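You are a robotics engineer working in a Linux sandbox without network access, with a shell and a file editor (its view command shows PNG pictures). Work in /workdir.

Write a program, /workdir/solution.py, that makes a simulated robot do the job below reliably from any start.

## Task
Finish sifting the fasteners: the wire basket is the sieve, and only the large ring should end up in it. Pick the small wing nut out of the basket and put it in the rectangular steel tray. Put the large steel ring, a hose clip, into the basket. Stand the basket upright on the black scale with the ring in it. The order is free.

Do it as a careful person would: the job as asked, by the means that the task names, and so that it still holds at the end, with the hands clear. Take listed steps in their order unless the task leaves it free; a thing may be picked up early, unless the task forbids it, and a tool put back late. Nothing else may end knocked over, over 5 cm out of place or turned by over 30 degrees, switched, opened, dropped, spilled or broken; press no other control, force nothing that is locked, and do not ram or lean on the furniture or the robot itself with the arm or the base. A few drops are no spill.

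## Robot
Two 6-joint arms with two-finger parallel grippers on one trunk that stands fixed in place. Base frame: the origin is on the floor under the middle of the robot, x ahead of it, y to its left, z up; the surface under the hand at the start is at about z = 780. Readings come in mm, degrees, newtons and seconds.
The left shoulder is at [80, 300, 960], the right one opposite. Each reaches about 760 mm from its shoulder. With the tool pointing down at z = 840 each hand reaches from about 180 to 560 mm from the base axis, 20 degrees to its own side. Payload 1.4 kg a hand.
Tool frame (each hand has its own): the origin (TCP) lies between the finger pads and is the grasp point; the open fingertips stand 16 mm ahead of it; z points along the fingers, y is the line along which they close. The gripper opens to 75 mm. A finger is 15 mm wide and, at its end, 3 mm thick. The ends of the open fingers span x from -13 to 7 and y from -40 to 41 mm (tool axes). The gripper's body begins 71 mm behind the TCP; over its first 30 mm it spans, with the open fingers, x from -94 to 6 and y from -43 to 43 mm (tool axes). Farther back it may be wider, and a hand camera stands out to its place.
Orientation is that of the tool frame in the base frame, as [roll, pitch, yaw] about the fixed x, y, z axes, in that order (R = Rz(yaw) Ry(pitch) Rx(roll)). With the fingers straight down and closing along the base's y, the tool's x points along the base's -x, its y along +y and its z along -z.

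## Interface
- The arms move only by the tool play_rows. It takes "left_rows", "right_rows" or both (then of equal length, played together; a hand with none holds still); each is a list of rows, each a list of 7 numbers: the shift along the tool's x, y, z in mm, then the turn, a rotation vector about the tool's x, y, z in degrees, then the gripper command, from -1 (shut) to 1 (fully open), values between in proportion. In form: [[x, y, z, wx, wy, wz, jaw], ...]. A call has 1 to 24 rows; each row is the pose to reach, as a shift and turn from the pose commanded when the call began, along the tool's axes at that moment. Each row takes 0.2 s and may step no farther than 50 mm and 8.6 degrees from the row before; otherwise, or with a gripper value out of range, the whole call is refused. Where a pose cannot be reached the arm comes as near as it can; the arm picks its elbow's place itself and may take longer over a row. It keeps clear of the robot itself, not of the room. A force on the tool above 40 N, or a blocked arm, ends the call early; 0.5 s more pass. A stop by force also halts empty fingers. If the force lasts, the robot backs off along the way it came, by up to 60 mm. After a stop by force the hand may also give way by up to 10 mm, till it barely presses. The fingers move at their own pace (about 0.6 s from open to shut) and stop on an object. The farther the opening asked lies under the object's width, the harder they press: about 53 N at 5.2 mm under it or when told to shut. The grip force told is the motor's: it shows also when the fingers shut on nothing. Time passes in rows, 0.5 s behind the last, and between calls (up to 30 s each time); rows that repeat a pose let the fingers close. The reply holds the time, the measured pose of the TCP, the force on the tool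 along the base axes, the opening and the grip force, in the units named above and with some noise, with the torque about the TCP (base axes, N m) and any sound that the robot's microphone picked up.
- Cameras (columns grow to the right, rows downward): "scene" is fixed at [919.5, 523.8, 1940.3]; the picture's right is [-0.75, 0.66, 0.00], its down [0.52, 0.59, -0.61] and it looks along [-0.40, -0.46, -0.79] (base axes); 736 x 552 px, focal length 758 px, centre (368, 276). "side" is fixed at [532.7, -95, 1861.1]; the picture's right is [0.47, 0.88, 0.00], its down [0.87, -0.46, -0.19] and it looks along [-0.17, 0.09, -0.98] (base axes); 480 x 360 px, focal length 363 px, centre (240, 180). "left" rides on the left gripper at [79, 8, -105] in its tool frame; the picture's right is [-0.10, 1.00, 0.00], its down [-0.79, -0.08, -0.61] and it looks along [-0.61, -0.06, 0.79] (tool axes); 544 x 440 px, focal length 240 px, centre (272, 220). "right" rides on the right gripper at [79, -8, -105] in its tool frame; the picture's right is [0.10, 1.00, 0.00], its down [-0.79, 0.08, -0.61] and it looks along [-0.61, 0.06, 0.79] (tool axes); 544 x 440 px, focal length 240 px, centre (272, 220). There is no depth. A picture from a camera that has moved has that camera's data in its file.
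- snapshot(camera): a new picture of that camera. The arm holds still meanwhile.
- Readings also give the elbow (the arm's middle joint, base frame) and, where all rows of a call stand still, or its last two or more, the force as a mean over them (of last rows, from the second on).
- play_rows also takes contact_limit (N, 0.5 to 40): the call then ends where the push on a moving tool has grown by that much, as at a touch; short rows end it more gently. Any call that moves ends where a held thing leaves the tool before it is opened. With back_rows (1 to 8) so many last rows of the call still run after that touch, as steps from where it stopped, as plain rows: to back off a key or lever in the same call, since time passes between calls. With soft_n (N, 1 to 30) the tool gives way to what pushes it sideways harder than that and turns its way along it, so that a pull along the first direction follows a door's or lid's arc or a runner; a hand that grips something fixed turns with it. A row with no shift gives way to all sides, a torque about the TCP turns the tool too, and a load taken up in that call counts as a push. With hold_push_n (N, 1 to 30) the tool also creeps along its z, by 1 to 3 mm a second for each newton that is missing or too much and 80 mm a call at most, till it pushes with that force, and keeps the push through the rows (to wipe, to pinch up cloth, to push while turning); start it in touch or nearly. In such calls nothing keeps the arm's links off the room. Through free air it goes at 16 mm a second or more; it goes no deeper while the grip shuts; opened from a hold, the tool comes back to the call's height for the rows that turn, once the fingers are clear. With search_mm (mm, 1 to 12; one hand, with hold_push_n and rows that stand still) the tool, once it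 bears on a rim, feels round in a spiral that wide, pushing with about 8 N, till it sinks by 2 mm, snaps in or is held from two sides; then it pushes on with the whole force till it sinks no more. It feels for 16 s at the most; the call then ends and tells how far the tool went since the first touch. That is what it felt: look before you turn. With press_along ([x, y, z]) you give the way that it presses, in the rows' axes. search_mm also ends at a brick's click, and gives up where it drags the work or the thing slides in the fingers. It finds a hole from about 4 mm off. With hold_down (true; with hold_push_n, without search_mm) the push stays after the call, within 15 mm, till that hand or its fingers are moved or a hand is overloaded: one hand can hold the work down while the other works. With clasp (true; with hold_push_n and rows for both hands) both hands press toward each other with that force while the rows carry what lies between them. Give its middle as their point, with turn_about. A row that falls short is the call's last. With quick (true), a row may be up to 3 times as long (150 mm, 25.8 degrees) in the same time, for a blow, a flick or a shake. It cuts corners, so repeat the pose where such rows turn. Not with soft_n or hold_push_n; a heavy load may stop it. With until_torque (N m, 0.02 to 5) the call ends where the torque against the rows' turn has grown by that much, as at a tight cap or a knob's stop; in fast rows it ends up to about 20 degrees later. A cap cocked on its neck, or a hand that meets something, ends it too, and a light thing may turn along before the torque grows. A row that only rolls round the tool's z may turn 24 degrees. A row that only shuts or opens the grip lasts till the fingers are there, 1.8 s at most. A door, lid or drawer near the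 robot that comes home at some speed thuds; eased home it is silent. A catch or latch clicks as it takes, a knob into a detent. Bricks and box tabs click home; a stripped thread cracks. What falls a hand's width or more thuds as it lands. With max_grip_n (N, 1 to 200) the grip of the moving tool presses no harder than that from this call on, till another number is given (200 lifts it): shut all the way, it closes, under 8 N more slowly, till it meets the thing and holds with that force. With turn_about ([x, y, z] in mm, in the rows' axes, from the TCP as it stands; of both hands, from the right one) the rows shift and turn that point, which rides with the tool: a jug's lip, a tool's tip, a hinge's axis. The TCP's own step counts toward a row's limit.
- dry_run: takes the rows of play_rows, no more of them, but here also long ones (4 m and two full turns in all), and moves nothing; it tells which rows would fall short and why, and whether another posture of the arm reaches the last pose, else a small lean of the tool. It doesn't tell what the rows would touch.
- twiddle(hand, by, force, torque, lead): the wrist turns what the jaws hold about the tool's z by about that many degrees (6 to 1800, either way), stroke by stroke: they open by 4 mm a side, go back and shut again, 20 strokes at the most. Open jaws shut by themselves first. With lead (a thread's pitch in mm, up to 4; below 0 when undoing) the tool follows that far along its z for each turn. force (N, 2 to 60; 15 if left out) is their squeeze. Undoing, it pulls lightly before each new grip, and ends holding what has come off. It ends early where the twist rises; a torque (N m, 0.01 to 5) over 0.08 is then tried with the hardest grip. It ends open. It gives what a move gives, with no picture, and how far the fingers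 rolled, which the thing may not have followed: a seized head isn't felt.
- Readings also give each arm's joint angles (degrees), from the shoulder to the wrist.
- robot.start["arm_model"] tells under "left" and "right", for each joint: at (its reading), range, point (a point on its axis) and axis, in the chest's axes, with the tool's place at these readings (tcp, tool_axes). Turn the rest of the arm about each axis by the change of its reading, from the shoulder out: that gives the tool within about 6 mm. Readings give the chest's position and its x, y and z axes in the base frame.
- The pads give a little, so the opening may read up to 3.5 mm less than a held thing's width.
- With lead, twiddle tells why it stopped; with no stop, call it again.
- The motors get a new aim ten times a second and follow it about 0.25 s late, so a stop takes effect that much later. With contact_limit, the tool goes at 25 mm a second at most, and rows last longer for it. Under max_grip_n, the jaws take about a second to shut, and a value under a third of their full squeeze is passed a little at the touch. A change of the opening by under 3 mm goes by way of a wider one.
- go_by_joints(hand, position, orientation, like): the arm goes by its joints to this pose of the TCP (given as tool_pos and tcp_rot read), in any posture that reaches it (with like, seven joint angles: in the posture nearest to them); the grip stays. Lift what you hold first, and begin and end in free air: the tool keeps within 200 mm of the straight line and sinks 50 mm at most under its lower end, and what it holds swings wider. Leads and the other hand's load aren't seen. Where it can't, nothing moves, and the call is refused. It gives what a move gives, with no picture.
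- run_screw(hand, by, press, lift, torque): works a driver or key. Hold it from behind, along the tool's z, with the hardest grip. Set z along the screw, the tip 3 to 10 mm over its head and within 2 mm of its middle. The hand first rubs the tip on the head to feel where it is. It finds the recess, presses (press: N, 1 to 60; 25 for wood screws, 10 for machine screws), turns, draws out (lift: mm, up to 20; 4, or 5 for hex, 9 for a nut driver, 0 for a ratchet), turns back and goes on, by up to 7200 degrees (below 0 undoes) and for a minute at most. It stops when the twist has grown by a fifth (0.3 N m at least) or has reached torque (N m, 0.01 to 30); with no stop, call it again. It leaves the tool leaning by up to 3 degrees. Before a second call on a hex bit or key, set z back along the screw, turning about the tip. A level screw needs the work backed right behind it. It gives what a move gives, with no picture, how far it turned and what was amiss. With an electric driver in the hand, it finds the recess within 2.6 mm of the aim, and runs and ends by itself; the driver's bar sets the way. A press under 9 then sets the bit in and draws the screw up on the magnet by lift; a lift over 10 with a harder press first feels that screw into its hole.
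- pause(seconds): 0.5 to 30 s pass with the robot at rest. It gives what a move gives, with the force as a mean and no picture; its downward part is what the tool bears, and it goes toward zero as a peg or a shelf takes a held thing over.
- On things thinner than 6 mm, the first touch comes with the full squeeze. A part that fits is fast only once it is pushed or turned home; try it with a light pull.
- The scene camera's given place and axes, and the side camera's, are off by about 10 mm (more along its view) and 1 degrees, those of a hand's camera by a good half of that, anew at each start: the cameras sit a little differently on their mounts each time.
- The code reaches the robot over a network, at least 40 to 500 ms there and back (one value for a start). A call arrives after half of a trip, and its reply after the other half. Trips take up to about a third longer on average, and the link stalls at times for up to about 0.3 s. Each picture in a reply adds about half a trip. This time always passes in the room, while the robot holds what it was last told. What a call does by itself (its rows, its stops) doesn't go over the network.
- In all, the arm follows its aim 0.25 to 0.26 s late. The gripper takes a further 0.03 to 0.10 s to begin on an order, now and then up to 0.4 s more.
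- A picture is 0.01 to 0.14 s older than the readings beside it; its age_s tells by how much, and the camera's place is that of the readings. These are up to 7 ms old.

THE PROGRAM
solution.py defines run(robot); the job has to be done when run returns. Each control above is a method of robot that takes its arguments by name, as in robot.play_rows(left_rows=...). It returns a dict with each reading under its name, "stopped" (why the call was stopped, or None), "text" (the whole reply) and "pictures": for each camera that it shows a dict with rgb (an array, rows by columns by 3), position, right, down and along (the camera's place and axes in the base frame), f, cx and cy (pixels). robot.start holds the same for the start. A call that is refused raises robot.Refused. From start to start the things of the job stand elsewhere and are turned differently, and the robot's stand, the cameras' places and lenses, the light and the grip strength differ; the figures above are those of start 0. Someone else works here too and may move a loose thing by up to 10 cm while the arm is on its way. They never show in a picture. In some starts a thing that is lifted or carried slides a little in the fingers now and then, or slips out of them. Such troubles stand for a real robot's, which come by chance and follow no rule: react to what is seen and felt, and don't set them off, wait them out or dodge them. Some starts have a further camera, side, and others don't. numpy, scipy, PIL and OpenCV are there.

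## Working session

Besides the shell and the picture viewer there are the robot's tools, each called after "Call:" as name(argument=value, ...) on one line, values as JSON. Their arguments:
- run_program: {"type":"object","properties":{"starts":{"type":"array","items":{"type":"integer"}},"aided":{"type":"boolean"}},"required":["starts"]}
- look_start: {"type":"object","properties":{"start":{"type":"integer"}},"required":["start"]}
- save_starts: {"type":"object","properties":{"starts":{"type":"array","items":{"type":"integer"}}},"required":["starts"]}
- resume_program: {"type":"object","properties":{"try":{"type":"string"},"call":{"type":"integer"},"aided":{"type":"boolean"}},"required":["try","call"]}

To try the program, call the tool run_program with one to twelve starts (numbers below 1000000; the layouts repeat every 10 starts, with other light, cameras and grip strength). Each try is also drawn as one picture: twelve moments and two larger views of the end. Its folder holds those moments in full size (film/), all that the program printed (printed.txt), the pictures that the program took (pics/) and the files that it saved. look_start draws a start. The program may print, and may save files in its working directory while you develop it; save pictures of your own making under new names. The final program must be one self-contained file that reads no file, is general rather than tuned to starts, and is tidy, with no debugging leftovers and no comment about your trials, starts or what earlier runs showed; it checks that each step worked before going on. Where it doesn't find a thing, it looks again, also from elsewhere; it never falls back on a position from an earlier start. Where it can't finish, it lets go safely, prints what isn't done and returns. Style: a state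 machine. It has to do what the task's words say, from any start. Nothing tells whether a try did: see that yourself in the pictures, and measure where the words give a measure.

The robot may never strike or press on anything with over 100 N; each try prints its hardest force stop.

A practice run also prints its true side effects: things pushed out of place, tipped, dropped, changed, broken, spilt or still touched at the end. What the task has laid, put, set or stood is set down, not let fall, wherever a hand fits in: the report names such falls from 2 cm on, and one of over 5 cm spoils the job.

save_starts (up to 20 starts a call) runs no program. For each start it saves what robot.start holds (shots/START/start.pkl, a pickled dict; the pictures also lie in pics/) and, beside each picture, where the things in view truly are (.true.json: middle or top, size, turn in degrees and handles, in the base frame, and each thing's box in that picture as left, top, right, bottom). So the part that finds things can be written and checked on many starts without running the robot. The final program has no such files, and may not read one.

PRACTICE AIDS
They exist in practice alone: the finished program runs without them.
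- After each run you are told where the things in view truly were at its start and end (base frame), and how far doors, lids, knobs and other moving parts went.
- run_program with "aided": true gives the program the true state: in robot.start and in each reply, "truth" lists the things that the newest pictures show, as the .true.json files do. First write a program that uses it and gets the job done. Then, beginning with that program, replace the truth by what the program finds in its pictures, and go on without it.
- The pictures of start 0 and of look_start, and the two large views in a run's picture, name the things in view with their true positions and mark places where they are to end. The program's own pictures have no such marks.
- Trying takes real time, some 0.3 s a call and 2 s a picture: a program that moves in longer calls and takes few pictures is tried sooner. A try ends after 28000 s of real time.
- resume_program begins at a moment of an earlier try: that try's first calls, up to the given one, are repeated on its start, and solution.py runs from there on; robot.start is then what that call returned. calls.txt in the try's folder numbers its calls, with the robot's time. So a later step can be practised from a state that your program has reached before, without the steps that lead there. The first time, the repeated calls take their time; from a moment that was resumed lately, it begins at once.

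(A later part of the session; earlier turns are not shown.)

```bash
cd /workdir && ls && wc -l src/* && cat mk.sh && cat src/10_geometry.py src/20_shapes.py src/30_view.py
```

```text
bak
bcases.pkl
cams.pkl
dev_log.py
e1.py
e2.py
ed.py
kin.py
ld.py
lib.py
mk.sh
mont.py
old_45_parts.py
pics
probe.py
probe2.py
probe3.py
probe4.py
probe5.py
probe6.py
rep.py
runs
sc.npy
shots
solution.py
src
start0
stcases.pkl
sv.py
t1.py
t10.py
t11.py
t12.py
t13.py
t14.py
t15.py
t16.py
t17.py
t18.py
t19.py
t2.py
t20.py
t21.py
t22.py
t23.py
t24.py
t25.py
t26.py
t27.py
t3.py
t4.py
t5.py
t6.py
t7.py
t8.py
t9.py
view
vis0.py
   86 src/10_geometry.py
  102 src/20_shapes.py
  181 src/30_view.py
   71 src/40_find.py
  120 src/45_nut.py
  204 src/50_arm.py
  103 src/60_plan.py
  118 src/65_world.py
  103 src/70_jobs.py
  260 src/80_task.py
 1348 total
#!/bin/bash
cd /workdir
if [ "$1" = final ]; then cat src/*.py > solution.py; else cat src/*.py dev_log.py $1 > solution.py; fi
python -c "exec(open('solution.py').read())" && wc -l solution.py
import functools
import itertools
from collections import Counter, namedtuple

import cv2
import numpy as np
from numpy.lib.stride_tricks import sliding_window_view
from scipy import ndimage
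from scipy.spatial.transform import Rotation

# ---------------------------------------------------------------- geometry
# Lengths are in mm and angles in degrees; a pose is a 4 x 4 matrix.

BENCH = 780.0
WORK_AREA = ((140, -560), (700, 500))
UP = np.array([0.0, 0.0, 1.0])
inv = np.linalg.inv
norm = np.linalg.norm


def rot(axes, angles):
    return Rotation.from_euler(axes, angles, degrees=True).as_matrix()


def turn(vector):
    return Rotation.from_rotvec(vector, degrees=True).as_matrix()


def turn_of(pose):
    return Rotation.from_matrix(pose[:3, :3]).as_rotvec(degrees=True)


def frame(axes=None, origin=(0, 0, 0)):
    pose = np.eye(4)
    if axes is not None:
        pose[:3, :3] = axes
    pose[:3, 3] = origin
    return pose


def apply(pose, points):
    return np.asarray(points, float) @ pose[:3, :3].T + pose[:3, 3]


def shifted(pose, by):
    return frame(pose[:3, :3], pose[:3, 3] + by)


def raised(pose, by):
    return shifted(pose, by * UP)


def yaw_of(pose):
    return np.degrees(np.arctan2(pose[1, 0], pose[0, 0]))


def tilt_of(pose):
    return np.degrees(np.arccos(np.clip(pose[2, 2], -1, 1)))


def levelled(pose):
    return frame(rot("z", yaw_of(pose)), pose[:3, 3])


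def facing_like(pose, other):
    """Of the two poses of a thing with like ends, the one that is turned like the other."""
    return pose if pose[:3, 0] @ other[:3, 0] >= 0 else pose @ frame(rot("z", 180))


def gap(a, b):
    return norm(a[:3, 3] - b[:3, 3])


def angle_between(a, b):
    return norm(turn_of(inv(a) @ b))


def between(a, b, share):
    step = inv(a) @ b
    return a @ frame(turn(share * turn_of(step)), share * step[:3, 3])


def unit(vectors):
    return vectors / np.maximum(norm(vectors, axis=-1, keepdims=True), 1e-9)


# ---------------------------------------------------------------- shapes
# A shape is a set of points on the lines by which a thing is recognised:
# bright wires, edges that are bright on their left, and edges of any kind.

WIRE, BRIGHT_EDGE, EDGE = range(3)
Shape = namedtuple("Shape", "points tangents kinds width period")


def line(corners, spacing, kind):
    corners = np.array(corners, float)
    rows = []
    for a, b in zip(corners, corners[1:]):
        count = max(1, round(norm(b - a) / spacing))
        for share in (np.arange(count) + 0.5) / count:
            rows.append([*(a + share * (b - a)), *unit(b - a), kind])
    return rows


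def outline(centre, half_x, half_y, radius, spacing, kind):
    """A level rectangle with rounded corners, anticlockwise."""
    corners = []
    pieces = max(1, round(1.57 * radius / spacing))
    for k, (sx, sy) in enumerate(((1, 1), (-1, 1), (-1, -1), (1, -1))):
        for angle in (k + np.linspace(0, 1, pieces + 1 if radius else 1)) * np.pi / 2:
            corner = (sx * (half_x - radius) + radius * np.cos(angle),
                      sy * (half_y - radius) + radius * np.sin(angle), 0)
            if not corners or norm(np.subtract(corner, corners[-1])) > 0.01:
                corners.append(corner)
    if norm(np.subtract(corners[0], corners[-1])) > 0.01:
        corners.append(corners[0])
    return line(np.add(corners, centre), spacing, kind)


def shape(rows, width, period):
    rows = np.array(rows)
    return Shape(rows[:, :3], rows[:, 3:6], rows[:, 6].astype(int), width, period)


BASKET_HALF = np.array([68.3, 48.2])
BASKET_FLOOR, BASKET_RIM, HANDLE_TOP = 8.0, 47.1, 61.8
HANDLE_HALF = np.array([86.5, 30.1])
WIRE_PITCH = 13.65
TRAY_HALF, TRAY_FLOOR, TRAY_RIM = np.array([105.0, 80.0]), 1.5, 22.0
SCALE_HALF, SCALE_TOP = np.array([85.0, 110.0]), 18.0
PAN_CENTRE = np.array([0.0, 18.0, SCALE_TOP])
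DISPLAY_CENTRE, DISPLAY_HALF = (0, -86, SCALE_TOP), np.array([31.0, 12.5])
RING_RADIUS, RING_TOP = 20.5, 10.5


def basket_lines():
    (a, b), (u, v) = BASKET_HALF, HANDLE_HALF
    rows = outline((0, 0, BASKET_RIM), a, b, 0, 5, WIRE)
    for s in (-1, 1):
        handle = [(s * (a + 2), -v), (s * u, -v), (s * u, v), (s * (a + 2), v)]
        rows += line([(x, y, HANDLE_TOP) for x, y in handle], 4, WIRE)
        rows += line([(-54.6, s * v, 2.9), (54.6, s * v, 2.9)], WIRE_PITCH, WIRE)
    for x in np.arange(-5, 6) * WIRE_PITCH:
        rows += line([(x, -44, 6.8), (x, 44, 6.8)], 11, WIRE)
    return rows


def inside_out(rows):
    return [[x, y, z, -dx, -dy, -dz, kind] for x, y, z, dx, dy, dz, kind in rows]


def tray_lines():
    top = (0, 0, TRAY_RIM)
    return (outline(top, *TRAY_HALF, 18, 6, BRIGHT_EDGE)
            + inside_out(outline(top, *(TRAY_HALF - 5), 13, 9, BRIGHT_EDGE)))


def scale_lines():
    body = outline((0, 0, SCALE_TOP), *SCALE_HALF, 22, 10, EDGE)
    display = outline(DISPLAY_CENTRE, *DISPLAY_HALF, 0, 3, BRIGHT_EDGE)
    logo = line([(-20, 88, SCALE_TOP), (20, 88, SCALE_TOP)], 4, BRIGHT_EDGE)
    logo += line([(20, 94, SCALE_TOP), (-20, 94, SCALE_TOP)], 4, BRIGHT_EDGE)
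    return body + display + logo


SHAPES = {
    "basket": shape(basket_lines(), 3.0, 180),
    "tray": shape(tray_lines(), 2.0, 180),
    "scale": shape(scale_lines(), 2.0, 360),
    "ring": shape(outline((0, 0, RING_TOP), *[RING_RADIUS] * 3, 3, WIRE), 1.2, 0),
}

# A finger's outline as its own hand's camera sees it; y counts from its pad.
FINGER_BACK = np.array([(6.9, 1.7, 15), (7.3, 4.3, -0.5), (7.3, 6.7, -13.2), (7.4, 13.3, -29.3),
                        (7.4, 19.9, -45.2)])
FINGER_SLOPE = np.array([(-4, -0.3, 15.9), (-18.3, 0.2, 2.6), (-29.2, -0.1, -16), (-42.5, 0.1, -34.8)])


def on_finger(points, opening, sign):
    return (points + (0, opening / 2, 0)) * (1, sign, 1)


def finger_shape(opening):
    edges = (FINGER_BACK, FINGER_SLOPE) if opening > 35 else (FINGER_BACK,)
    return shape([row for sign in (-1, 1) for edge in edges
                  for row in line(on_finger(edge, opening, sign), 2.5, EDGE)], 1.5, 0)


# ---------------------------------------------------------------- pictures

Sighting = namedtuple("Sighting", "pose score")
NOTHING = Sighting(None, 0.0)


def camera_pose(picture):
    axes = np.transpose([picture["right"], picture["down"], picture["along"]])
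    return frame(Rotation.from_matrix(axes).as_matrix(), picture["position"])


class View:
    """One picture and the pose of the camera that took it."""

    def __init__(self, picture, pose=None):
        self.rgb = np.asarray(picture["rgb"], np.float32)
        self.log = np.log(self.rgb.mean(2) + 12)
        self.clear = np.ones(self.log.shape, np.float32)
        self.pose = camera_pose(picture) if pose is None else pose
        self.focal = picture["f"]
        self.centre = np.array([picture["cx"], picture["cy"]]) - 0.5
        self.filtered = {}

    def slopes(self, sigma):
        sigma = round(sigma / 0.4) * 0.4
        if sigma not in self.filtered:
            self.filtered[sigma] = derivatives(self.log, sigma)
        return self.filtered[sigma]

    def project(self, points):
        seen = apply(inv(self.pose), points)
        return seen[..., :2] / np.maximum(seen[..., 2:], 1) * self.focal + self.centre

    def pixels_per_mm(self, point):
        return self.focal / max(apply(inv(self.pose), point)[2], 50)

    @staticmethod
    def sample(image, pixels, border=cv2.BORDER_REPLICATE):
        pixels = np.clip(pixels, -9, 9999).astype(np.float32)
        return cv2.remap(image, pixels[..., 0], pixels[..., 1], cv2.INTER_LINEAR,
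                         borderMode=border)

    def shows(self, pixels):
        return self.sample(self.clear, pixels, cv2.BORDER_CONSTANT) > 0.99

    def plan(self, plane, xs, ys):
        """Where the points of a grid in a plane lie in the picture."""
        x, y = np.meshgrid(xs, ys, indexing="ij")
        return self.project(apply(plane, np.stack([x, y, 0 * x], -1)))


def trace(view, form, pose):
    """A shape's pixels, its lines' directions there, and the blur that suits their width."""
    points = apply(pose, form.points)
    pixels = view.project(points)
    along = unit(view.project(points + form.tangents @ pose[:3, :3].T) - pixels)
    return pixels, along, max(0.8, form.width * view.pixels_per_mm(points.mean(0)) / 3)


def profiles(view, form, pose, reach):
    """How much the picture looks like each of a shape's lines, across that line."""
    pixels, along, sigma = trace(view, form, pose)
    across = along[:, ::-1] * (1, -1)
    step, pad = 0.25, int(14 * sigma)
    offsets = np.arange(-round(reach / step) - pad, round(reach / step) + pad + 1) * step
    spots = pixels[:, None] + offsets[:, None] * across[:, None]
    level = sum(view.sample(view.log, spots + k * along[:, None]) for k in (-1.2, 0, 1.2)) / 3
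    level -= level.mean(1, keepdims=True)
    slope, bend = (ndimage.gaussian_filter1d(level, sigma / step, 1, order) * (sigma / step) ** order
                   for order in (1, 2))
    response = np.choose(form.kinds[:, None], [-bend / 0.07, slope / 0.07, abs(slope) / 0.05])
    keep = slice(pad, -pad)
    return pixels, across, offsets[keep], response[:, keep] * view.shows(spots[:, keep])


def derivatives(image, sigma):
    """First and second derivatives along the two axes of an array."""
    image = image - cv2.GaussianBlur(image, (0, 0), 12)
    return [ndimage.gaussian_filter(image, sigma, order) * sigma ** sum(order)
            for order in ((1, 0), (0, 1), (2, 0), (1, 1), (0, 2))]


def line_strength(slopes, c, s, kind):
    """From 0 to 1, how clearly a line of this kind runs in the direction (c, s)."""
    dx, dy, xx, xy, yy = slopes
    if kind == WIRE:
        across = -(s * s * xx - 2 * s * c * xy + c * c * yy)
        along = 2 * abs(c * c * xx + 2 * s * c * xy + s * s * yy)
        along = along + 1.5 * abs(s * c * (yy - xx) + (c * c - s * s) * xy)
    else:
        across, along = c * dy - s * dx, 2 * abs(c * dx + s * dy)
    excess = ((abs(across) if kind == EDGE else across) - along).clip(0)
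    return excess / (excess + (0.015 if kind == EDGE else 0.03))


def strengths(view, form, pose, shifts=((0, 0, 0),)):
    """Each point's line strength, and whether it is in view, for some shifts of a pose."""
    pixels, along, sigma = trace(view, form, pose)
    pixels = view.project(apply(pose, form.points)[:, None] + shifts)
    slopes = [view.sample(image, pixels) for image in view.slopes(sigma)]
    choices = [line_strength(slopes, along[:, 1:], along[:, :1], kind) for kind in range(3)]
    return np.choose(form.kinds[:, None], choices), view.shows(pixels)


def likeness(view, form, pose):
    """From 0 to 1, how well the picture shows a shape at this pose."""
    strength, shown = strengths(view, form, pose)
    return strength[shown].sum() / max(shown.sum(), 0.7 * len(shown))


def refine(pairs, pose, spread, reaches=(5, 4, 3, 2, 2, 1.5)):
    """Pull a pose onto the lines in (view, shape) pairs.

    spread is how far it may be off: three shifts and three turns in its own axes.
    """
    def moved(x):
        return pose @ frame(turn(x[3:] * spread[3:]), x[:3] * spread[:3])

    spread, x = np.array(spread, float), np.zeros(6)
    for reach in reaches:
        now, nudged = moved(x), [moved(x + 0.01 * e) for e in np.eye(6)]
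        rows, errors, trust = [], [], []
        for view, form in pairs:
            pixels, across, offsets, response = profiles(view, form, now, reach)
            peaks = response * (response >= ndimage.maximum_filter1d(response, 3, 1))
            peaks[:, [0, -1]] = 0
            best = (np.sqrt(peaks.clip(0)) * np.exp(-0.4 * (offsets / reach) ** 2)).argmax(1)
            rows.append(np.transpose([((view.project(apply(p, form.points)) - pixels) * across).sum(1)
                                      for p in nudged]) / 0.01)
            errors.append(offsets[best])
            trust.append(np.clip(peaks[np.arange(len(best)), best], 0, 1) ** 2)
        rows, errors, trust = map(np.concatenate, (rows, errors, trust))
        change = np.zeros(6)
        for tolerance in reach * np.array([1, 0.5, 0.33, 0.33]):
            weighted = rows.T * trust / (1 + ((errors - rows @ change) / tolerance) ** 2)
            change = np.linalg.solve(weighted @ rows + 0.4 * np.eye(6), weighted @ errors - 0.4 * x)
        x += change
    return Sighting(moved(x), np.mean([likeness(view, form, moved(x)) for view, form in pairs]))


def line_maps(view, plane, xs, ys, kind, bins):
    """For each direction, where a plane shows lines of one kind, on a grid half as fine."""
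    pixels = view.plan(plane, xs, ys)
    level = view.sample(cv2.GaussianBlur(view.log, (0, 0), 0.6), pixels)
    shown = ndimage.binary_erosion(view.shows(pixels), iterations=2)
    slopes = derivatives(level, 1.1)
    maps = (line_strength(slopes, float(np.cos(angle)), float(np.sin(angle)), kind) * shown
            for angle in np.arange(bins) * 2 * np.pi / bins)
    return [cv2.dilate(strength, np.ones((3, 3)))[::2, ::2].copy() for strength in maps]


def search(view, form, area, height=BENCH, count=6):
    """The likeliest poses of a shape that stands level at this height within an area."""
    cell, bins = 3.0, 24
    low, high = np.array(area, float)
    pad = int(norm(form.points[:, :2], axis=1).max() / cell) + 2
    size = ((high - low) / cell).astype(int) + 1
    xs, ys = (low[k] + np.arange(-2 * pad, 2 * (size[k] + pad)) * cell / 2 for k in (0, 1))
    layers = list(zip(form.points[:, 2].round(), form.kinds))
    maps = {(z, kind): line_maps(view, frame(origin=(0, 0, height + z)), xs, ys, kind, bins)
            for z, kind in set(layers)}
    yaws = np.arange(0, max(form.period, 1), 4)
    headings = np.degrees(np.arctan2(form.tangents[:, 1], form.tangents[:, 0]))
    scores = np.zeros((len(yaws), *size), np.float32)
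    for yaw, score in zip(yaws, scores):
        cells = (form.points @ rot("z", yaw).T / cell).round().astype(int) + pad
        ways = ((headings + yaw) * bins / 360).round().astype(int) % bins
        for (i, j, _), way, layer in zip(cells, ways, layers):
            score += maps[layer][way][i:i + size[0], j:j + size[1]]
    poses = []
    for _ in range(count):
        k, i, j = np.unravel_index(scores.argmax(), scores.shape)
        poses.append(frame(rot("z", yaws[k]), (low[0] + i * cell, low[1] + j * cell, height)))
        scores[np.arange(k - 2, k + 3) % len(yaws), max(i - 3, 0):i + 4, max(j - 3, 0):j + 4] = 0
    return poses


def best_of(sightings):
    return max(sightings, key=lambda sighting: sighting.score, default=NOTHING)
```

```bash
cd /workdir && cat src/40_find.py src/45_nut.py
```

```text
# ---------------------------------------------------------------- finding things

FOUND = {"basket": 0.45, "tray": 0.5, "scale": 0.38, "ring": 0.45, "nut": 0.3}
# Poses in which the basket's wires look much the same, so that a fit may get stuck there.
LOOKALIKES = [frame()] + [hop for s in (-1, 1) for hop in (
    frame(origin=(s * WIRE_PITCH, 0, 0)), frame(rot("x", 4 * s)), frame(rot("y", 4 * s)))]


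def mask_gripper(view, tool, opening):
    parts = [[(-45, -70, -62), (-45, 70, -62), (-45, 70, -125), (-45, -70, -125)],
             [(8, -22 - opening / 2, -60), (8, 42 - opening / 2, -60),
              (8, 42 - opening / 2, -95), (8, -22 - opening / 2, -95)]]
    for sign in (-1, 1):
        edge = np.vstack([[(-70, 0, -75)], FINGER_SLOPE[::-1], [(7, 0, 16.5)], FINGER_BACK,
                          [(8, 25, -56), (8, 25, -90)]])
        parts.append(on_finger(edge, opening, sign))
    for part in parts:
        cv2.fillPoly(view.clear, [view.project(apply(tool, part)).round().astype(np.int32)], 0)
    view.clear = cv2.erode(view.clear, np.ones((5, 5)))


def find_fingers(pictures, mount):
    """Where the open fingers truly are, in the tool frame that the camera's mount implies."""
    form = finger_shape(FULLY_OPEN)
    views = [View(picture, mount) for picture in pictures]
    shifts = np.array(list(itertools.product(np.arange(-21, 22, 1.5), repeat=3)))
    scores = np.concatenate([
        sum(strengths(view, form._replace(width=2.2), frame(), part)[0].mean(0) for view in views)
        for part in np.array_split(shifts, 8)])
    return best_of(refine([(view, form) for view in views], frame(origin=shifts[k]),
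                          (5, 5, 5, 0.5, 0.5, 0.5), (3, 2, 1.5, 1.5))
                   for k in np.argsort(-scores)[:4])


def grounded(view, pose, height):
    """The pose, slid along the line of sight to a known height."""
    ray = (pose - view.pose)[:3, 3]
    return shifted(pose, ray * (height - pose[2, 3]) / ray[2])


def display_is_lit(view, scale):
    """Whether the place of the scale's display is evenly bright and stands out along its edge."""
    def level(points):
        return view.sample(view.log, view.project(apply(scale, points + DISPLAY_CENTRE))[None])

    face = level(np.array(list(itertools.product(range(-28, 29, 4), range(-10, 11, 4), (0,)))))
    edge = shape(outline((0, 0, 0), *DISPLAY_HALF, 0, 3, EDGE), 0, 0)
    inward = 2.75 * np.cross(UP, edge.tangents)
    inside, outside = level(edge.points + inward), level(edge.points - inward)
    return (np.median(face) > max(np.percentile(face, 85) - 0.2, np.percentile(outside, 35) + 0.2)
            and np.median(inside - outside) > 0.2)


def attempt(view, name, guess, spread, reaches=(5, 4, 3, 2, 2, 1.5)):
    sighting = refine([(view, SHAPES[name])], guess, spread, reaches)
    return NOTHING if name == "scale" and not display_is_lit(view, sighting.pose) else sighting


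def fit(view, name, guesses, lean):
    """The best fit of a thing from some guesses, which may be tilted by about lean."""
    spread = (8, 8, 2 * lean, lean, lean, 4)
    best = best_of(attempt(view, name, guess, spread, reaches) for guess in guesses
                   for reaches in ((3, 2, 2, 1.5), (7, 5, 4, 3, 2, 1.5)))
    while name == "basket" and best.score:
        other = best_of(attempt(view, name, best.pose @ hop, spread) for hop in LOOKALIKES)
        if other.score < best.score + 0.01:
            break
        best = other
    return best


# ---------------------------------------------------------------- parts that lie any way up
# They mirror their surroundings, so they are recognised by the run of their edges alone.
# The nut's frame lies in the middle of its hub, with x along the wings.

SPAN, TILE = 24, 22
PATCH, FINE = 2 * SPAN + 1, 3
LEVEL = 13


def circle(radius, z):
    angles = np.linspace(0, 2 * np.pi, 24, endpoint=False)
    return np.transpose([radius * np.cos(angles), radius * np.sin(angles), z + 0 * angles])


HUB_TOP, HUB_BASE = circle(6.3, 4.3), circle(7.8, -4.3)
HUB = np.vstack([HUB_TOP, HUB_BASE])
WINGS = [np.array([(s * x, y, z) for y in (-1.5, 1.5) for x, z in
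                   ((7.5, -4.3), (14, 1), (18.5, 7), (19, 10), (17, 12.3), (14, 12.3), (6.3, 4.3))])
         for s in (-1, 1)]
BAND = np.stack([circle(RING_RADIUS, z) for z in (-4.5, 4.5)], 1)


def basket_wires():
    (a, b), (u, v) = BASKET_HALF, HANDLE_HALF
    wires = [[(a, b, BASKET_RIM), (-a, b, BASKET_RIM), (-a, -b, BASKET_RIM)],
             [(a, -b, 18.5), (a, b, 18.5)], [(u, -v, HANDLE_TOP), (u, v, HANDLE_TOP)]]
    wires += [[(0, y, 2.9), (a, y, 2.9), (a, y, HANDLE_TOP), (u, y, HANDLE_TOP)] for y in (-v, v)]
    wires += [[(x, 0, 6.8), (x, 47, 6.8), (x, 47, BASKET_RIM)] for x in np.arange(-5, 6) * WIRE_PITCH]
    return [np.multiply(wire, (s, s, 1)) for wire in wires for s in (-1, 1)]


def edge_field(image, knee):
    """Edges as complex numbers: twice their angle, and a size that levels off at 1."""
    slope = sum(part * ndimage.gaussian_filter(image, 0.7, order)
                for part, order in ((1, (1, 0)), (1j, (0, 1))))
    return slope ** 2 / (abs(slope) ** 2 + knee ** 2)


def template(pieces, axes):
    """The edges of (convex piece, shade) pairs, seen from along z, on a millimetre grid."""
    image = np.zeros((PATCH * FINE, PATCH * FINE), np.uint8)
    for points, shade in pieces:
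        pixels = ((points @ axes.T)[:, 1::-1] + PATCH / 2) * FINE - 0.5
        cv2.fillConvexPoly(image, cv2.convexHull(pixels.round().astype(np.int32)), shade)
    field = sum(edge_field((image == shade).reshape(PATCH, FINE, PATCH, FINE).mean((1, 3)), 1)
                for shade in range(5))
    return np.complex64(field / np.sqrt(72 * abs(field).sum())).ravel().view(np.float32)


def nut_pieces(axes):
    """The pieces of a nut with these axes, the farthest first."""
    far, near = sorted(WINGS, key=lambda wing: wing.mean(0) @ axes[2])
    face = HUB_TOP if axes[2, 2] > 0 else HUB_BASE
    pieces = [(far, 1), (HUB, 2), (face, 3), (circle(3.3, face[0, 2]), 4), (near, 1)]
    if abs(axes[2, 2]) > abs(axes[2, 0]):
        pieces.sort(key=lambda piece: (piece[1] == 1) * axes[2, 2])
    return pieces


@functools.cache
def nut_templates():
    turns = []
    for tilt in range(0, 181, 18):
        spins = max(1, round(10 * np.sin(np.radians(tilt))))
        turns += itertools.product(range(0, 360, 12), (tilt,), np.arange(spins) * 180 / spins)
    turns = rot("ZXZ", turns)
    return turns, np.array([template(nut_pieces(axes), axes) for axes in turns])


@functools.cache
def band_templates():
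    turns = rot("ZX", list(itertools.product(range(0, 360, 6), range(30, 76, 5))))
    pieces = [(np.vstack(pair), 1) for pair in zip(BAND, np.roll(BAND, 1, 0))]
    return turns, np.array([template(pieces, axes) for axes in turns])


def loose_edges(view, plane, span, basket):
    """The edges on a millimetre grid in a plane, without those of the basket's wires."""
    grid = np.arange(-span, span + 1)
    pixels = view.plan(plane, grid, grid)
    field = edge_field(view.sample(view.log, pixels), 0.04) * view.shows(pixels)
    eye = (inv(plane) @ view.pose)[:3, 3]
    for wire in basket_wires():
        rays = apply(inv(plane) @ basket, wire) - eye
        corners = eye[:2] + rays[:, :2] * eye[2] / np.maximum(-rays[:, 2:], 20) + span
        for a, b in zip(corners, corners[1:]):
            ends = np.int32([a[::-1] * 8, b[::-1] * 8])
            near = cv2.polylines(np.zeros(field.shape, np.uint8), [ends], False, 1, 7, shift=3) > 0
            part = field[near]
            field[near] = part * ((part * complex(*unit(b - a)).conjugate() ** 2).real > -0.7 * abs(part))
    return field


def match(view, spot, basket, turns, templates, usual_tilts):
    """The best match within a tile around a spot; lying at a usual tilt counts in its favour."""
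    z = unit(view.pose[:3, 3] - spot)
    x = unit(np.cross((0, 1, 0), z))
    plane = frame(np.transpose([x, np.cross(z, x), z]), spot)
    field = loose_edges(view, plane, TILE + SPAN, basket)
    field = np.complex64(field - ndimage.gaussian_filter(field, 5))
    windows = sliding_window_view(field, (PATCH, PATCH)).reshape(-1, PATCH ** 2)
    scores = templates @ windows.view(np.float32).T
    tilts = np.degrees(np.arccos(np.clip(turns[:, :, 2] @ plane[2, :3], -1, 1)))
    usual = abs(tilts[:, None] - usual_tilts).min(1) < LEVEL
    best = (scores.max(1) * (1 + 0.15 * usual)).argmax()
    i, j = divmod(scores[best].argmax(), 2 * TILE + 1)
    return Sighting(plane @ frame(turns[best], (i - TILE, j - TILE, 0)), scores[best].max())


def scan(view, matcher, spot, reach, enough):
    """Try tile after tile outward from a spot, till one matches well enough."""
    steps = 2 * TILE * np.arange(-(reach // 45), reach // 45 + 1)
    tiles = spot + sorted(itertools.product(steps, steps, (0,)), key=norm)
    best = NOTHING
    for tile in tiles[view.shows(view.project(tiles)[None])[0]]:
        if best.score < enough:
            best = best_of([best, matcher(view, tile)])
    return best
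```

```bash
cd /workdir && cat src/50_arm.py src/60_plan.py
```

```text
# ---------------------------------------------------------------- arms

SIGN = {"left": 1, "right": -1}
UPPER_ARM, FOREARM, ELBOW_KINK, WRIST = 264.0, 252.25, 13.77, 74.1
WRIST_TO_TCP = np.array([44.1, 0, 166.2])
FULLY_OPEN = 75.0
TRAVEL_HEIGHT = BENCH + 125


class Setback(Exception):
    """A step did not work; the state machine looks again and retries."""


def shoulder(side):
    return np.array([60.0, 300 * SIGN[side], 960])


def nominal_mount(side):
    s = SIGN[side]
    return camera_pose({"right": (-0.0975 * s, 0.9952, 0), "down": (-0.787, -0.0771 * s, -0.6122),
                        "along": (-0.6093, -0.0596 * s, 0.7907), "position": (79, 7.8 * s, -104.7)})


def pointing_down(yaw, pitch=0, roll=0):
    """Tool axes; with pitch the fingers point away from the hand's camera."""
    return rot("ZYX", (yaw, 180 - pitch, roll))


def wrist_angles(azimuth, axes):
    m = rot("z", -azimuth) @ axes
    return np.degrees([np.arctan2(m[0, 2], m[2, 2]) % (2 * np.pi),
                       np.arcsin(np.clip(-m[1, 2], -1, 1)), np.arctan2(m[1, 0], m[1, 1])])


def joints_of(side, pose):
    """Azimuth, shoulder, elbow, and the hand's pitch, side tilt and roll."""
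    wrist = apply(pose, -WRIST_TO_TCP) - shoulder(side)
    azimuth = np.degrees(np.arctan2(wrist[1], wrist[0]))
    pitch, tilt, roll = wrist_angles(azimuth, pose[:3, :3])
    out = norm(wrist[:2]) - 20 - WRIST * np.sin(np.radians(pitch))
    up = wrist[2] - WRIST * np.cos(np.radians(pitch))
    cosine = (out ** 2 + up ** 2 - UPPER_ARM ** 2 - FOREARM ** 2) / (2 * UPPER_ARM * FOREARM)
    bend = np.arccos(np.clip(cosine, -1, 1))
    lean = np.arctan2(out, up) - np.arctan2(FOREARM * np.sin(bend), UPPER_ARM + FOREARM * np.cos(bend))
    return np.array([azimuth, np.degrees(lean), np.degrees(bend) + ELBOW_KINK, pitch, tilt, roll])


def hand_axes(joints):
    return rot("z", joints[0]) @ rot("YXZ", joints[3:])


class Arm:
    """One arm. Poses are true ones: the readings, corrected by what its camera has seen."""

    def __init__(self, robot, side):
        self.robot, self.side = robot, side
        self.note(robot.start)
        self.command = self.reading
        self.jaw, self.squeeze = FULLY_OPEN, 200
        self.wrist_error = np.zeros(6)
        self.height_error = 0.0
        self.mount = nominal_mount(side)
        self.calibrated = False
        self.parked = False

    def note(self, reply):
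        self.reading = frame(rot("xyz", reply[f"{self.side}_tcp_rot"]), reply[f"{self.side}_tool_pos"])
        self.opening = reply[f"{self.side}_opening"]
        self.upward_force = reply[f"{self.side}_force"][2]

    def corrected(self, pose, sign=1):
        axes = hand_axes(joints_of(self.side, pose) + sign * self.wrist_error)
        swing = (axes[2] - pose[2, :3]) @ (WRIST_TO_TCP + (0, 0, WRIST))
        return frame(axes, pose[:3, 3] + (swing + sign * self.height_error) * UP)

    def as_read(self, pose):
        guess = self.corrected(pose, -1)
        return guess @ inv(self.corrected(guess)) @ pose

    @property
    def pose(self):
        return self.corrected(self.reading)

    def learn(self, seen, known):
        """Correct the readings, given a thing's seen pose and its known axes and height."""
        joints, tool = joints_of(self.side, self.reading), self.pose
        fix = known[:3, :3] @ seen[:3, :3].T
        self.wrist_error[3:] = wrist_angles(joints[0], fix @ tool[:3, :3]) - joints[3:]
        self.height_error += known[2, 3] - self.pose[2, 3] - fix[2] @ (seen - tool)[:3, 3]

    def slack(self, pose):
        """Degrees left to the nearest joint limit at this pose."""
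        _, lean, elbow, pitch, tilt, roll = joints_of(self.side, self.corrected(pose, -1))
        return min(elbow - 24, 165 - elbow, 88 - abs(pitch - lean - elbow), 88 - abs(tilt),
                   118 - abs(roll))

    def within_reach(self, pose):
        """The pose, leaning outward if the arm needs that."""
        axis = unit(np.cross(pose[:3, 3] - shoulder(self.side), UP))
        for lean in range(0, 50, 2):
            leaning = frame(turn(lean * axis) @ pose[:3, :3], pose[:3, 3])
            if self.slack(leaning) > 1:
                return leaning
        return pose

    def play(self, poses):
        """Run through commanded poses; a stop on the way is a setback."""
        commands = []
        for a, b in zip([self.command, *poses], poses):
            pieces = int(max(gap(a, b) / 45, angle_between(a, b) / 7)) + 1
            commands += [between(a, b, (k + 1) / pieces) for k in range(pieces)]
        while commands:
            part, commands = commands[:16], commands[16:]
            steps = [inv(self.command) @ pose for pose in part]
            rows = [[*map(float, (*step[:3, 3], *turn_of(step), 2 * self.jaw / FULLY_OPEN - 1))]
                    for step in steps]
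            reply = self.robot.play_rows(max_grip_n=self.squeeze, **{f"{self.side}_rows": rows})
            self.note(reply)
            if reply["stopped"] or self.lag(part[-1]) > 60:
                self.command = self.reading
                raise Setback(f"the {self.side} arm stopped: {reply['stopped'] or 'it fell short'}")
            self.command = part[-1]

    def lag(self, command):
        return gap(command, self.reading) + 2 * angle_between(command, self.reading)

    def path(self, here, goals, step):
        """Commands along straight lines through some poses, with the wrist turning evenly."""
        commands = []
        for start, goal in zip([here, *goals], goals):
            a, b = joints_of(self.side, start), joints_of(self.side, goal)
            count = int(max(gap(start, goal) / step, abs(b - a)[[0, 3, 4, 5]].max() / 6)) + 1
            for share in np.arange(1, count + 1) / count:
                pose = frame(hand_axes(a + share * (b - a)), between(start, goal, share)[:3, 3])
                commands.append(self.as_read(self.within_reach(pose)))
        return commands

    def travel(self, goal):
        """With an empty hand, go up to a safe height, across, and down to the goal."""
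        self.parked = False
        here = self.corrected(self.command)
        over = [raised(pose, TRAVEL_HEIGHT - pose[2, 3]) for pose in (here, goal)
                if pose[2, 3] < TRAVEL_HEIGHT]
        self.play(self.path(here, [*over, goal, goal], 35))

    def park(self):
        if not self.parked:
            self.travel(frame(pointing_down(0), (240, 400 * SIGN[self.side], 1010)))
            self.parked = True

    def nudge(self, goal, step=8):
        """Go straight to the goal in short legs, each corrected by the sag found after the last."""
        here = frame(self.corrected(self.command)[:3, :3], self.pose[:3, 3])
        wanted = self.path(here, [goal], step)
        for leg in np.array_split(wanted, (len(wanted) + 3) // 4):
            self.play([shifted(pose, (self.command - self.reading)[:3, 3]) for pose in leg])

    def glide(self, goal, step=18):
        for _ in range(3):
            self.nudge(goal, step)
            if self.pose[2, 3] > goal[2, 3] - 4 and gap(self.pose, goal) < 12:
                break

    def rise_to(self, height, step=13):
        if self.pose[2, 3] < height - 4:
            self.glide(frame(self.corrected(self.command)[:3, :3], (*self.pose[:2, 3], height)), step)

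    def lower(self, goal, within=1.0):
        """Sink in short steps to the goal, or till something bears the hand; the height left."""
        free = np.inf
        for step in range(20):
            error = (goal - self.pose)[:3, 3]
            if -error[2] < within or self.upward_force > free + 4:
                break
            if step:
                free = min(free + 0.2, self.upward_force)
            sink = np.clip(within - 0.6 * error[2], 1.5, 18)
            self.nudge(frame(goal[:3, :3], self.pose[:3, 3] + (*0.8 * error[:2], -sink)))
        return self.pose[2, 3] - goal[2, 3]

    def loosened(self, least):
        """An opening that frees what the fingers hold."""
        return least if self.jaw else max(least, round(self.opening) + 12)

    def set_jaw(self, opening):
        self.jaw = float(np.clip(opening, 0, FULLY_OPEN))
        self.play([self.command] * 3)

    def view(self):
        """A picture from this hand once it is at rest, with the gripper masked out."""
        for _ in range(4):
            picture = self.robot.snapshot(camera=self.side)["pictures"][self.side]
            before, self.reading = self.reading, camera_pose(picture) @ inv(nominal_mount(self.side))
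            if self.lag(before) < 2:
                break
        if not self.calibrated:
            first = self.robot.start["pictures"].get(self.side, picture)
            fingers = find_fingers([first, picture], nominal_mount(self.side))
            self.mount = inv(fingers.pose) @ nominal_mount(self.side)
        view = View(picture, self.pose @ self.mount)
        mask_gripper(view, self.pose, self.opening)
        return view


# ---------------------------------------------------------------- planning

PAD = np.array([1.0, 0.0, 11.0])
Box = namedtuple("Box", "pose centre half")
ROBOT_BODY = [Box(frame(), (0, 0, 850), (195, 440, 50)), Box(frame(), (-20, 0, 1200), (70, 70, 350))]


def walls(pose, half, thickness, height):
    (a, b), t, h = half, thickness / 2, height / 2
    return [box for s in (-1, 1) for box in (Box(pose, (s * a, 0, h), (t, b + t, h)),
                                             Box(pose, (0, s * b, h), (a + t, t, h)))]


def boxes_of(name, pose):
    if name == "basket":
        return (walls(pose, BASKET_HALF, 3.5, BASKET_RIM + 2)
                + [Box(pose, (s * 77.5, 0, 56), (11, 32, 8)) for s in (-1, 1)])
    if name == "tray":
        return walls(pose, TRAY_HALF - 4, 8, TRAY_RIM) + walls(pose, TRAY_HALF - 10, 6, 12)
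    if name == "scale":
        return [Box(pose, (0, 0, 4), (*SCALE_HALF, 4)), Box(pose, (55, -86, 16), (12, 12, 8)),
                *walls(pose, SCALE_HALF - 1, 2, SCALE_TOP)]
    return []


@functools.cache
def hand_points(opening, astride):
    """Points on the fingers, the gripper's body and the camera; unless astride, also in the jaws."""
    points = [] if astride else [(0, y, 12) for y in np.arange(-opening / 2, opening / 2, 3)]
    for z in np.arange(16, -63, -4):
        back = np.interp(-z, (-16, 31, 50, 62), (-4, -50, -88, -94))
        thickness = np.interp(-z, (-16, 13, 47, 62), (2.5, 7, 22, 24))
        for x in np.linspace(back, 7, 2 + int((7 - back) / 12)):
            points += [(x, s * (opening / 2 + y), z) for s in (-1, 1) for y in (0, thickness)]
    points += itertools.product((-94, -60, -25, 7), (-45, -15, 15, 45), (-66, -100))
    points += itertools.product((60, 100), (-28, 28), (-88, -130))
    return np.array(points, float)


def clearance(points, boxes):
    least = np.inf
    for box in boxes:
        beyond = abs(apply(inv(box.pose), points) - box.centre) - box.half
        least = min(least, (norm(beyond.clip(0), axis=1) + beyond.max(1).clip(None, 0)).min())
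    return least


Option = namedtuple("Option", "cost pose opening")


def choose(arm, options, boxes, hover, room=8, astride=False):
    """The cheapest option that is in reach and free, also on the way down from hover above it."""
    best = Option(np.inf, None, None)
    for option in sorted(options, key=lambda option: option.cost):
        if option.cost >= best.cost:
            break
        slack = arm.slack(option.pose)
        if slack < 4 or (slack := min(slack, arm.slack(raised(option.pose, hover)))) < 4:
            continue
        points = apply(option.pose, hand_points(option.opening, astride))
        free = clearance(np.vstack([points + z * UP for z in (0, 15, 30, 45)]), boxes)
        cost = option.cost + 1.5 * max(0, 14 - slack) + 5 * max(0, room - free)
        if free > 0.5 and cost < best.cost:
            best = option._replace(cost=cost)
    return best


def lowest_tip(pose, opening):
    tips = list(itertools.product((-4, 7), (-opening / 2, opening / 2), (16,)))
    return apply(pose, tips)[:, 2].min()


@functools.cache
def posture(pitch, roll, opening):
    """The hand with its pads over the origin and its lowest fingertip at that height."""
    axes = pointing_down(0, pitch, roll)
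    return frame(axes, (*(-axes @ PAD)[:2], -lowest_tip(frame(axes), opening)))


def postures(arm, base, like):
    """The options over a base: best with level fingertips and leaning like a given pose."""
    leans = list(itertools.product(range(-10, 41, 5), (0, -3, 3, -6, 6, -12, 12, -20, 20)))
    poses = base.pose @ np.array([posture(pitch, roll, base.opening) for pitch, roll in leans])
    askew = abs(poses[:, 2, 1])
    costs = (base.cost + 0.04 * angle_between(poses[0], arm.pose)
             + 30 * (askew + norm(poses[:, 2, :3] - like[2, :3], axis=1))
             + 0.8 * (base.opening * askew) ** 2)
    return [Option(cost, pose, base.opening) for cost, pose in zip(costs, poses) if cost < 120]


def viewpoint(arm, spot, distance):
    """A pose from which the hand's camera looks down on a spot, clear of the fingers."""
    in_view = apply(arm.mount, distance * unit(np.array([0, -0.38, 1])))
    options = []
    for swing, pitch, roll in itertools.product((0, -20, 20, -45, 45, -70, 70), range(-10, 60, 6),
                                                (0, -10, 10, -20, 20)):
        axes = pointing_down(swing, pitch, roll)
        pose = frame(axes, spot - axes @ in_view)
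        pose = raised(pose, max(0, BENCH + 110 - pose[2, 3]))
        options.append(Option(np.hypot(pitch + 10, roll) + 0.3 * abs(swing), pose, FULLY_OPEN))
    return choose(arm, options, ROBOT_BODY, 0, 20).pose
```

```bash
cd /workdir && cat src/65_world.py src/70_jobs.py
```

```text
# ---------------------------------------------------------------- what lies where

SURFACES = (("basket", BASKET_HALF, BASKET_FLOOR), ("tray", TRAY_HALF - 4, TRAY_FLOOR),
            ("scale", SCALE_HALF, SCALE_TOP))


class World(dict):
    """The poses of the things, each as it was last seen."""

    def over(self, name, half, pose):
        return name in self and (abs((inv(self[name]) @ pose)[:2, 3]) < half).all()

    def floor_under(self, pose):
        """The thing that a part lies in or on, if any, and the height of its surface."""
        for name, half, level in SURFACES:
            if self.over(name, half, pose):
                return name, apply(self[name], (*(inv(self[name]) @ pose)[:2, 3], level))[2]
        return None, BENCH

    def boxes(self):
        return ROBOT_BODY + [box for name, pose in self.items() for box in boxes_of(name, pose)]

    def flat_ring(self, view, pose, score):
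        """A sighting of the ring, laid on the floor and with its x axis toward the screw."""
        for _ in range(2):
            pose = grounded(view, pose, self.floor_under(pose)[1])
        pose = frame(origin=pose[:3, 3])
        edges = abs(loose_edges(view, raised(pose, 7), 35, self["basket"]))
        screw = np.array(list(itertools.product(range(25, 31), range(-12, 13, 2), (0,))))
        heading = max(range(0, 360, 5), key=lambda heading: ndimage.map_coordinates(
            edges, (screw @ rot("z", heading).T + 35).T[:2], order=1).sum())
        return Sighting(pose @ frame(rot("z", heading)), score)

    def band_sighting(self, view, spot):
        """The ring seen from its side, as when it stands or leans; its x axis is level."""
        spot = np.array([*spot[:2], self.floor_under(frame(origin=spot))[1] + 15])
        pose, score = match(view, spot, self["basket"], *band_templates(), (0, 90))
        if tilt_of(pose) < LEVEL:
            return self.flat_ring(view, raised(pose, -RING_TOP / 2), 1.18 * score)
        pose[:3, :3] = rot("ZX", (np.degrees(np.arctan2(pose[0, 2], -pose[1, 2])), tilt_of(pose)))
        for _ in range(2):
            pose = grounded(view, pose, self.floor_under(pose)[1] - (BAND @ pose[2, :3]).min())
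        if "scale" in self and gap(pose, self["scale"] @ frame(origin=DISPLAY_CENTRE)) < 40:
            return NOTHING
        return Sighting(pose, 1.18 * score)

    def nut_sighting(self, view, spot):
        pose, score = match(view, spot, self["basket"], *nut_templates(), 0)
        pose = levelled(pose) if tilt_of(pose) < 13 else pose
        for _ in range(2):
            holder, floor = self.floor_under(pose)
            hub, wings = (-(points @ pose[2, :3]).min() for points in (HUB, np.vstack(WINGS)))
            pose = grounded(view, pose, floor + max(hub, wings - BASKET_FLOOR * (holder == "basket")))
        on_ring = "ring" in self and gap(pose, self["ring"] @ frame(origin=(22, 0, 5))) < 20
        on_print = holder == "scale" and not -65 < (inv(self["scale"]) @ pose)[1, 3] < 75
        on_rim = any(self.over(name, half + outer, pose) and not self.over(name, half - 12, pose)
                     for name, half, outer in (("tray", TRAY_HALF, 0), ("scale", SCALE_HALF, 3)))
        return NOTHING if on_ring or on_print or on_rim else Sighting(pose, score)

    def sighting(self, view, name, spot, reach):
        """The best sighting of a thing within reach of a spot."""
        if name == "nut":
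            return scan(view, self.nut_sighting, spot, reach, 0.42)
        area = spot[:2] - reach, spot[:2] + reach
        if name == "ring":
            guesses = search(view, SHAPES[name], area, self.floor_under(frame(origin=spot))[1], 12)
            best = fit(view, name, guesses, 4)
            if best.score < FOUND[name]:
                return scan(view, self.band_sighting, spot, reach, 0.6)
            return self.flat_ring(view, *best)
        if name == "basket":
            best = fit(view, name, [self[name]] if name in self else [], 4)
            for height in (BENCH, BENCH + SCALE_TOP):
                if best.score < 0.6:
                    best = best_of([best, fit(view, name, search(view, SHAPES[name], area, height), 4)])
            return best
        pose, score = fit(view, name, search(view, SHAPES[name], area) + [self.get(name, frame())], 0.3)
        if not score or (name == "tray" and self.over("scale", SCALE_HALF, pose)):
            return NOTHING
        return Sighting(levelled(grounded(view, pose, BENCH)), score)

    def update_from(self, view, name, spot=None, reach=130):
        """Look for a thing in a view, by default near its last place; True if it is seen."""
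        if spot is None:
            if name not in self:
                return False
            spot = self[name][:3, 3]
        pose, score = self.sighting(view, name, spot, reach)
        if score >= FOUND[name]:
            self.move(name, pose)
        return score >= FOUND[name]

    def move(self, name, pose):
        """Note a thing's new pose; the parts that lie in it go along."""
        if name in ("basket", "tray") and name in self:
            pose = facing_like(pose, self[name])
            for part in ("nut", "ring"):
                if part in self and self.floor_under(self[part])[0] == name:
                    self[part] = pose @ inv(self[name]) @ self[part]
        self[name] = pose

    def guesses(self, pictures, name):
        """Rough poses of a thing from the fixed cameras, the likeliest first."""
        sightings = []
        for view in map(View, pictures):
            for guess in search(view, SHAPES[name], WORK_AREA, count=20 if name == "ring" else 6):
                pose, score = attempt(view, name, guess, (10, 10, 8, 1, 1, 5))
                if score:
                    pose = levelled(grounded(view, pose, BENCH))
                    taken = self.floor_under(pose)[0] not in (None, name)
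                    sightings.append(Sighting(pose, score - 0.3 * taken))
        poses = []
        for pose, score in sorted(sightings, key=lambda sighting: -sighting.score):
            if score > 0.25 and all(gap(pose, other) > 100 for other in poses):
                poses.append(pose)
        return poses[:3]


# ---------------------------------------------------------------- the three transfers

class PartJob:
    """Take a small part by one of its holds and lay it on the floor of its target."""

    hover, first_lift = 80, 22

    def grip(self, arm, world):
        place = self.place(arm, world, posture(10, 0, 0), frame())
        if place.pose is None:
            return place
        part = levelled(world[self.thing])
        holder, floor = world.floor_under(part)
        part[2, 3] = floor + (1.5 if holder == "basket" else 0.5)
        options = []
        for hold, end in itertools.product(self.holds(tilt_of(world[self.thing])), (0, 180)):
            base = part @ hold.pose @ frame(rot("z", end))
            options += postures(arm, Option(place.cost + hold.cost, base, hold.opening), place.pose)
        return choose(arm, options, world.boxes(), self.hover)

    def place(self, arm, world, taken, held):
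        target, options = world[self.target], []
        hanging = max(0, lowest_tip(taken, 0) - world.floor_under(taken)[1])
        for (x, y), yaw in itertools.product(self.spots, range(0, 360, 15)):
            base = frame(rot("z", yaw), apply(target, (x, y, self.floor + hanging)))
            base = base @ frame(origin=(0, -held[1, 3], 0))
            cost = 0.3 * np.hypot(x, y) + self.misfit(inv(target) @ base @ posture(10, 0, 0) @ held)
            options += postures(arm, Option(cost, base, arm.loosened(self.release)), taken)
        return choose(arm, options, world.boxes(), self.hover)

    def misfit(self, part):
        return 0

    def done(self, world):
        return world.floor_under(world[self.thing])[0] == self.target


class NutJob(PartJob):
    thing, target, aim = "nut", "tray", "the wing nut in the tray"
    spots, floor = list(itertools.product((0, -40, 40), (0, -25, 25))), TRAY_FLOOR
    widths, release, squeeze = (1.5, 22), 32, 25
    carry_hover, leeway = 76, 30

    def holds(self, tilt):
        return [Option(0.6 * abs(swing) + 34 - opening, frame(rot("z", swing)), opening)
                for swing in range(-45, 46, 15) for opening in (34, 27, 21)]


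class RingJob(PartJob):
    thing, target, aim = "ring", "basket", "the ring in the basket"
    spots, floor = [(k * WIRE_PITCH, 0) for k in range(-2, 3)], BASKET_FLOOR
    widths, release, squeeze = (1.2, 56), 26, 20
    carry_hover, leeway = 66, 10

    def holds(self, tilt):
        """Pinch the band or the screw; a tipped ring is taken across, or by its top."""
        holds = []
        if tilt < 45:
            pinch = frame(rot("z", 90), (RING_RADIUS + 1, 0, 0))
            holds += [Option(0.4 * tilt + 32 - opening, frame(rot("z", heading)) @ pinch, opening)
                      for heading in (0, *range(75, 286, 15)) for opening in (32, 25)]
        if tilt > LEVEL:
            holds += [Option(8 + 0.3 * abs(swing), frame(rot("z", 90 + swing), (0, 0, 7)), 68)
                      for swing in (0, -12, 12)]
        if abs(tilt - 90) < 20:
            holds += [Option(0.4 * abs(swing), frame(rot("z", swing), (0, 0, 24)), 38)
                      for swing in range(-30, 31, 15)]
        return holds

    def misfit(self, part):
        """A ring on its edge must stand across the wires, or it drops between them."""
        return 40 * part[0, 2] ** 2


class BasketJob:
    """Take the basket by the middle of a long wall and stand it on the scale's pan."""

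    thing, target, aim = "basket", "scale", "the basket upright on the scale"
    hover, first_lift, carry_hover = 60, 42, 24
    widths, release, leeway, squeeze = (1, 9), 30, 10, 200

    def grip(self, arm, world):
        options = []
        for wall, end, pitch in itertools.product((-47.6, 47.6), (0, 180), range(0, 41, 5)):
            hold = frame(rot("z", end), (0, wall, BASKET_RIM - 26)) @ posture(pitch, 0, self.release)
            pose = world["basket"] @ hold
            cost = 0.5 * abs(pitch - 20) + self.place(arm, world, pose, inv(hold)).cost
            options.append(Option(cost + 0.02 * norm(pose[:3, 3] - shoulder(arm.side)), pose, self.release))
        return choose(arm, options, world.boxes(), self.hover, astride=True)

    def place(self, arm, world, taken, held):
        options = []
        for yaw in range(0, 360, 15):
            pose = levelled(world["scale"]) @ frame(rot("z", yaw), PAN_CENTRE) @ inv(held)
            askew = abs((yaw + 45) % 90 - 45)
            options.append(Option(0.6 * askew + 0.3 * angle_between(pose, taken), pose, self.release))
        return choose(arm, options, ROBOT_BODY, self.first_lift)

    def done(self, world):
        basket = inv(world["scale"]) @ world["basket"]
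        return tilt_of(basket) < 5 and (abs(basket[:3, 3] - PAN_CENTRE) < (18, 18, 9)).all()
```

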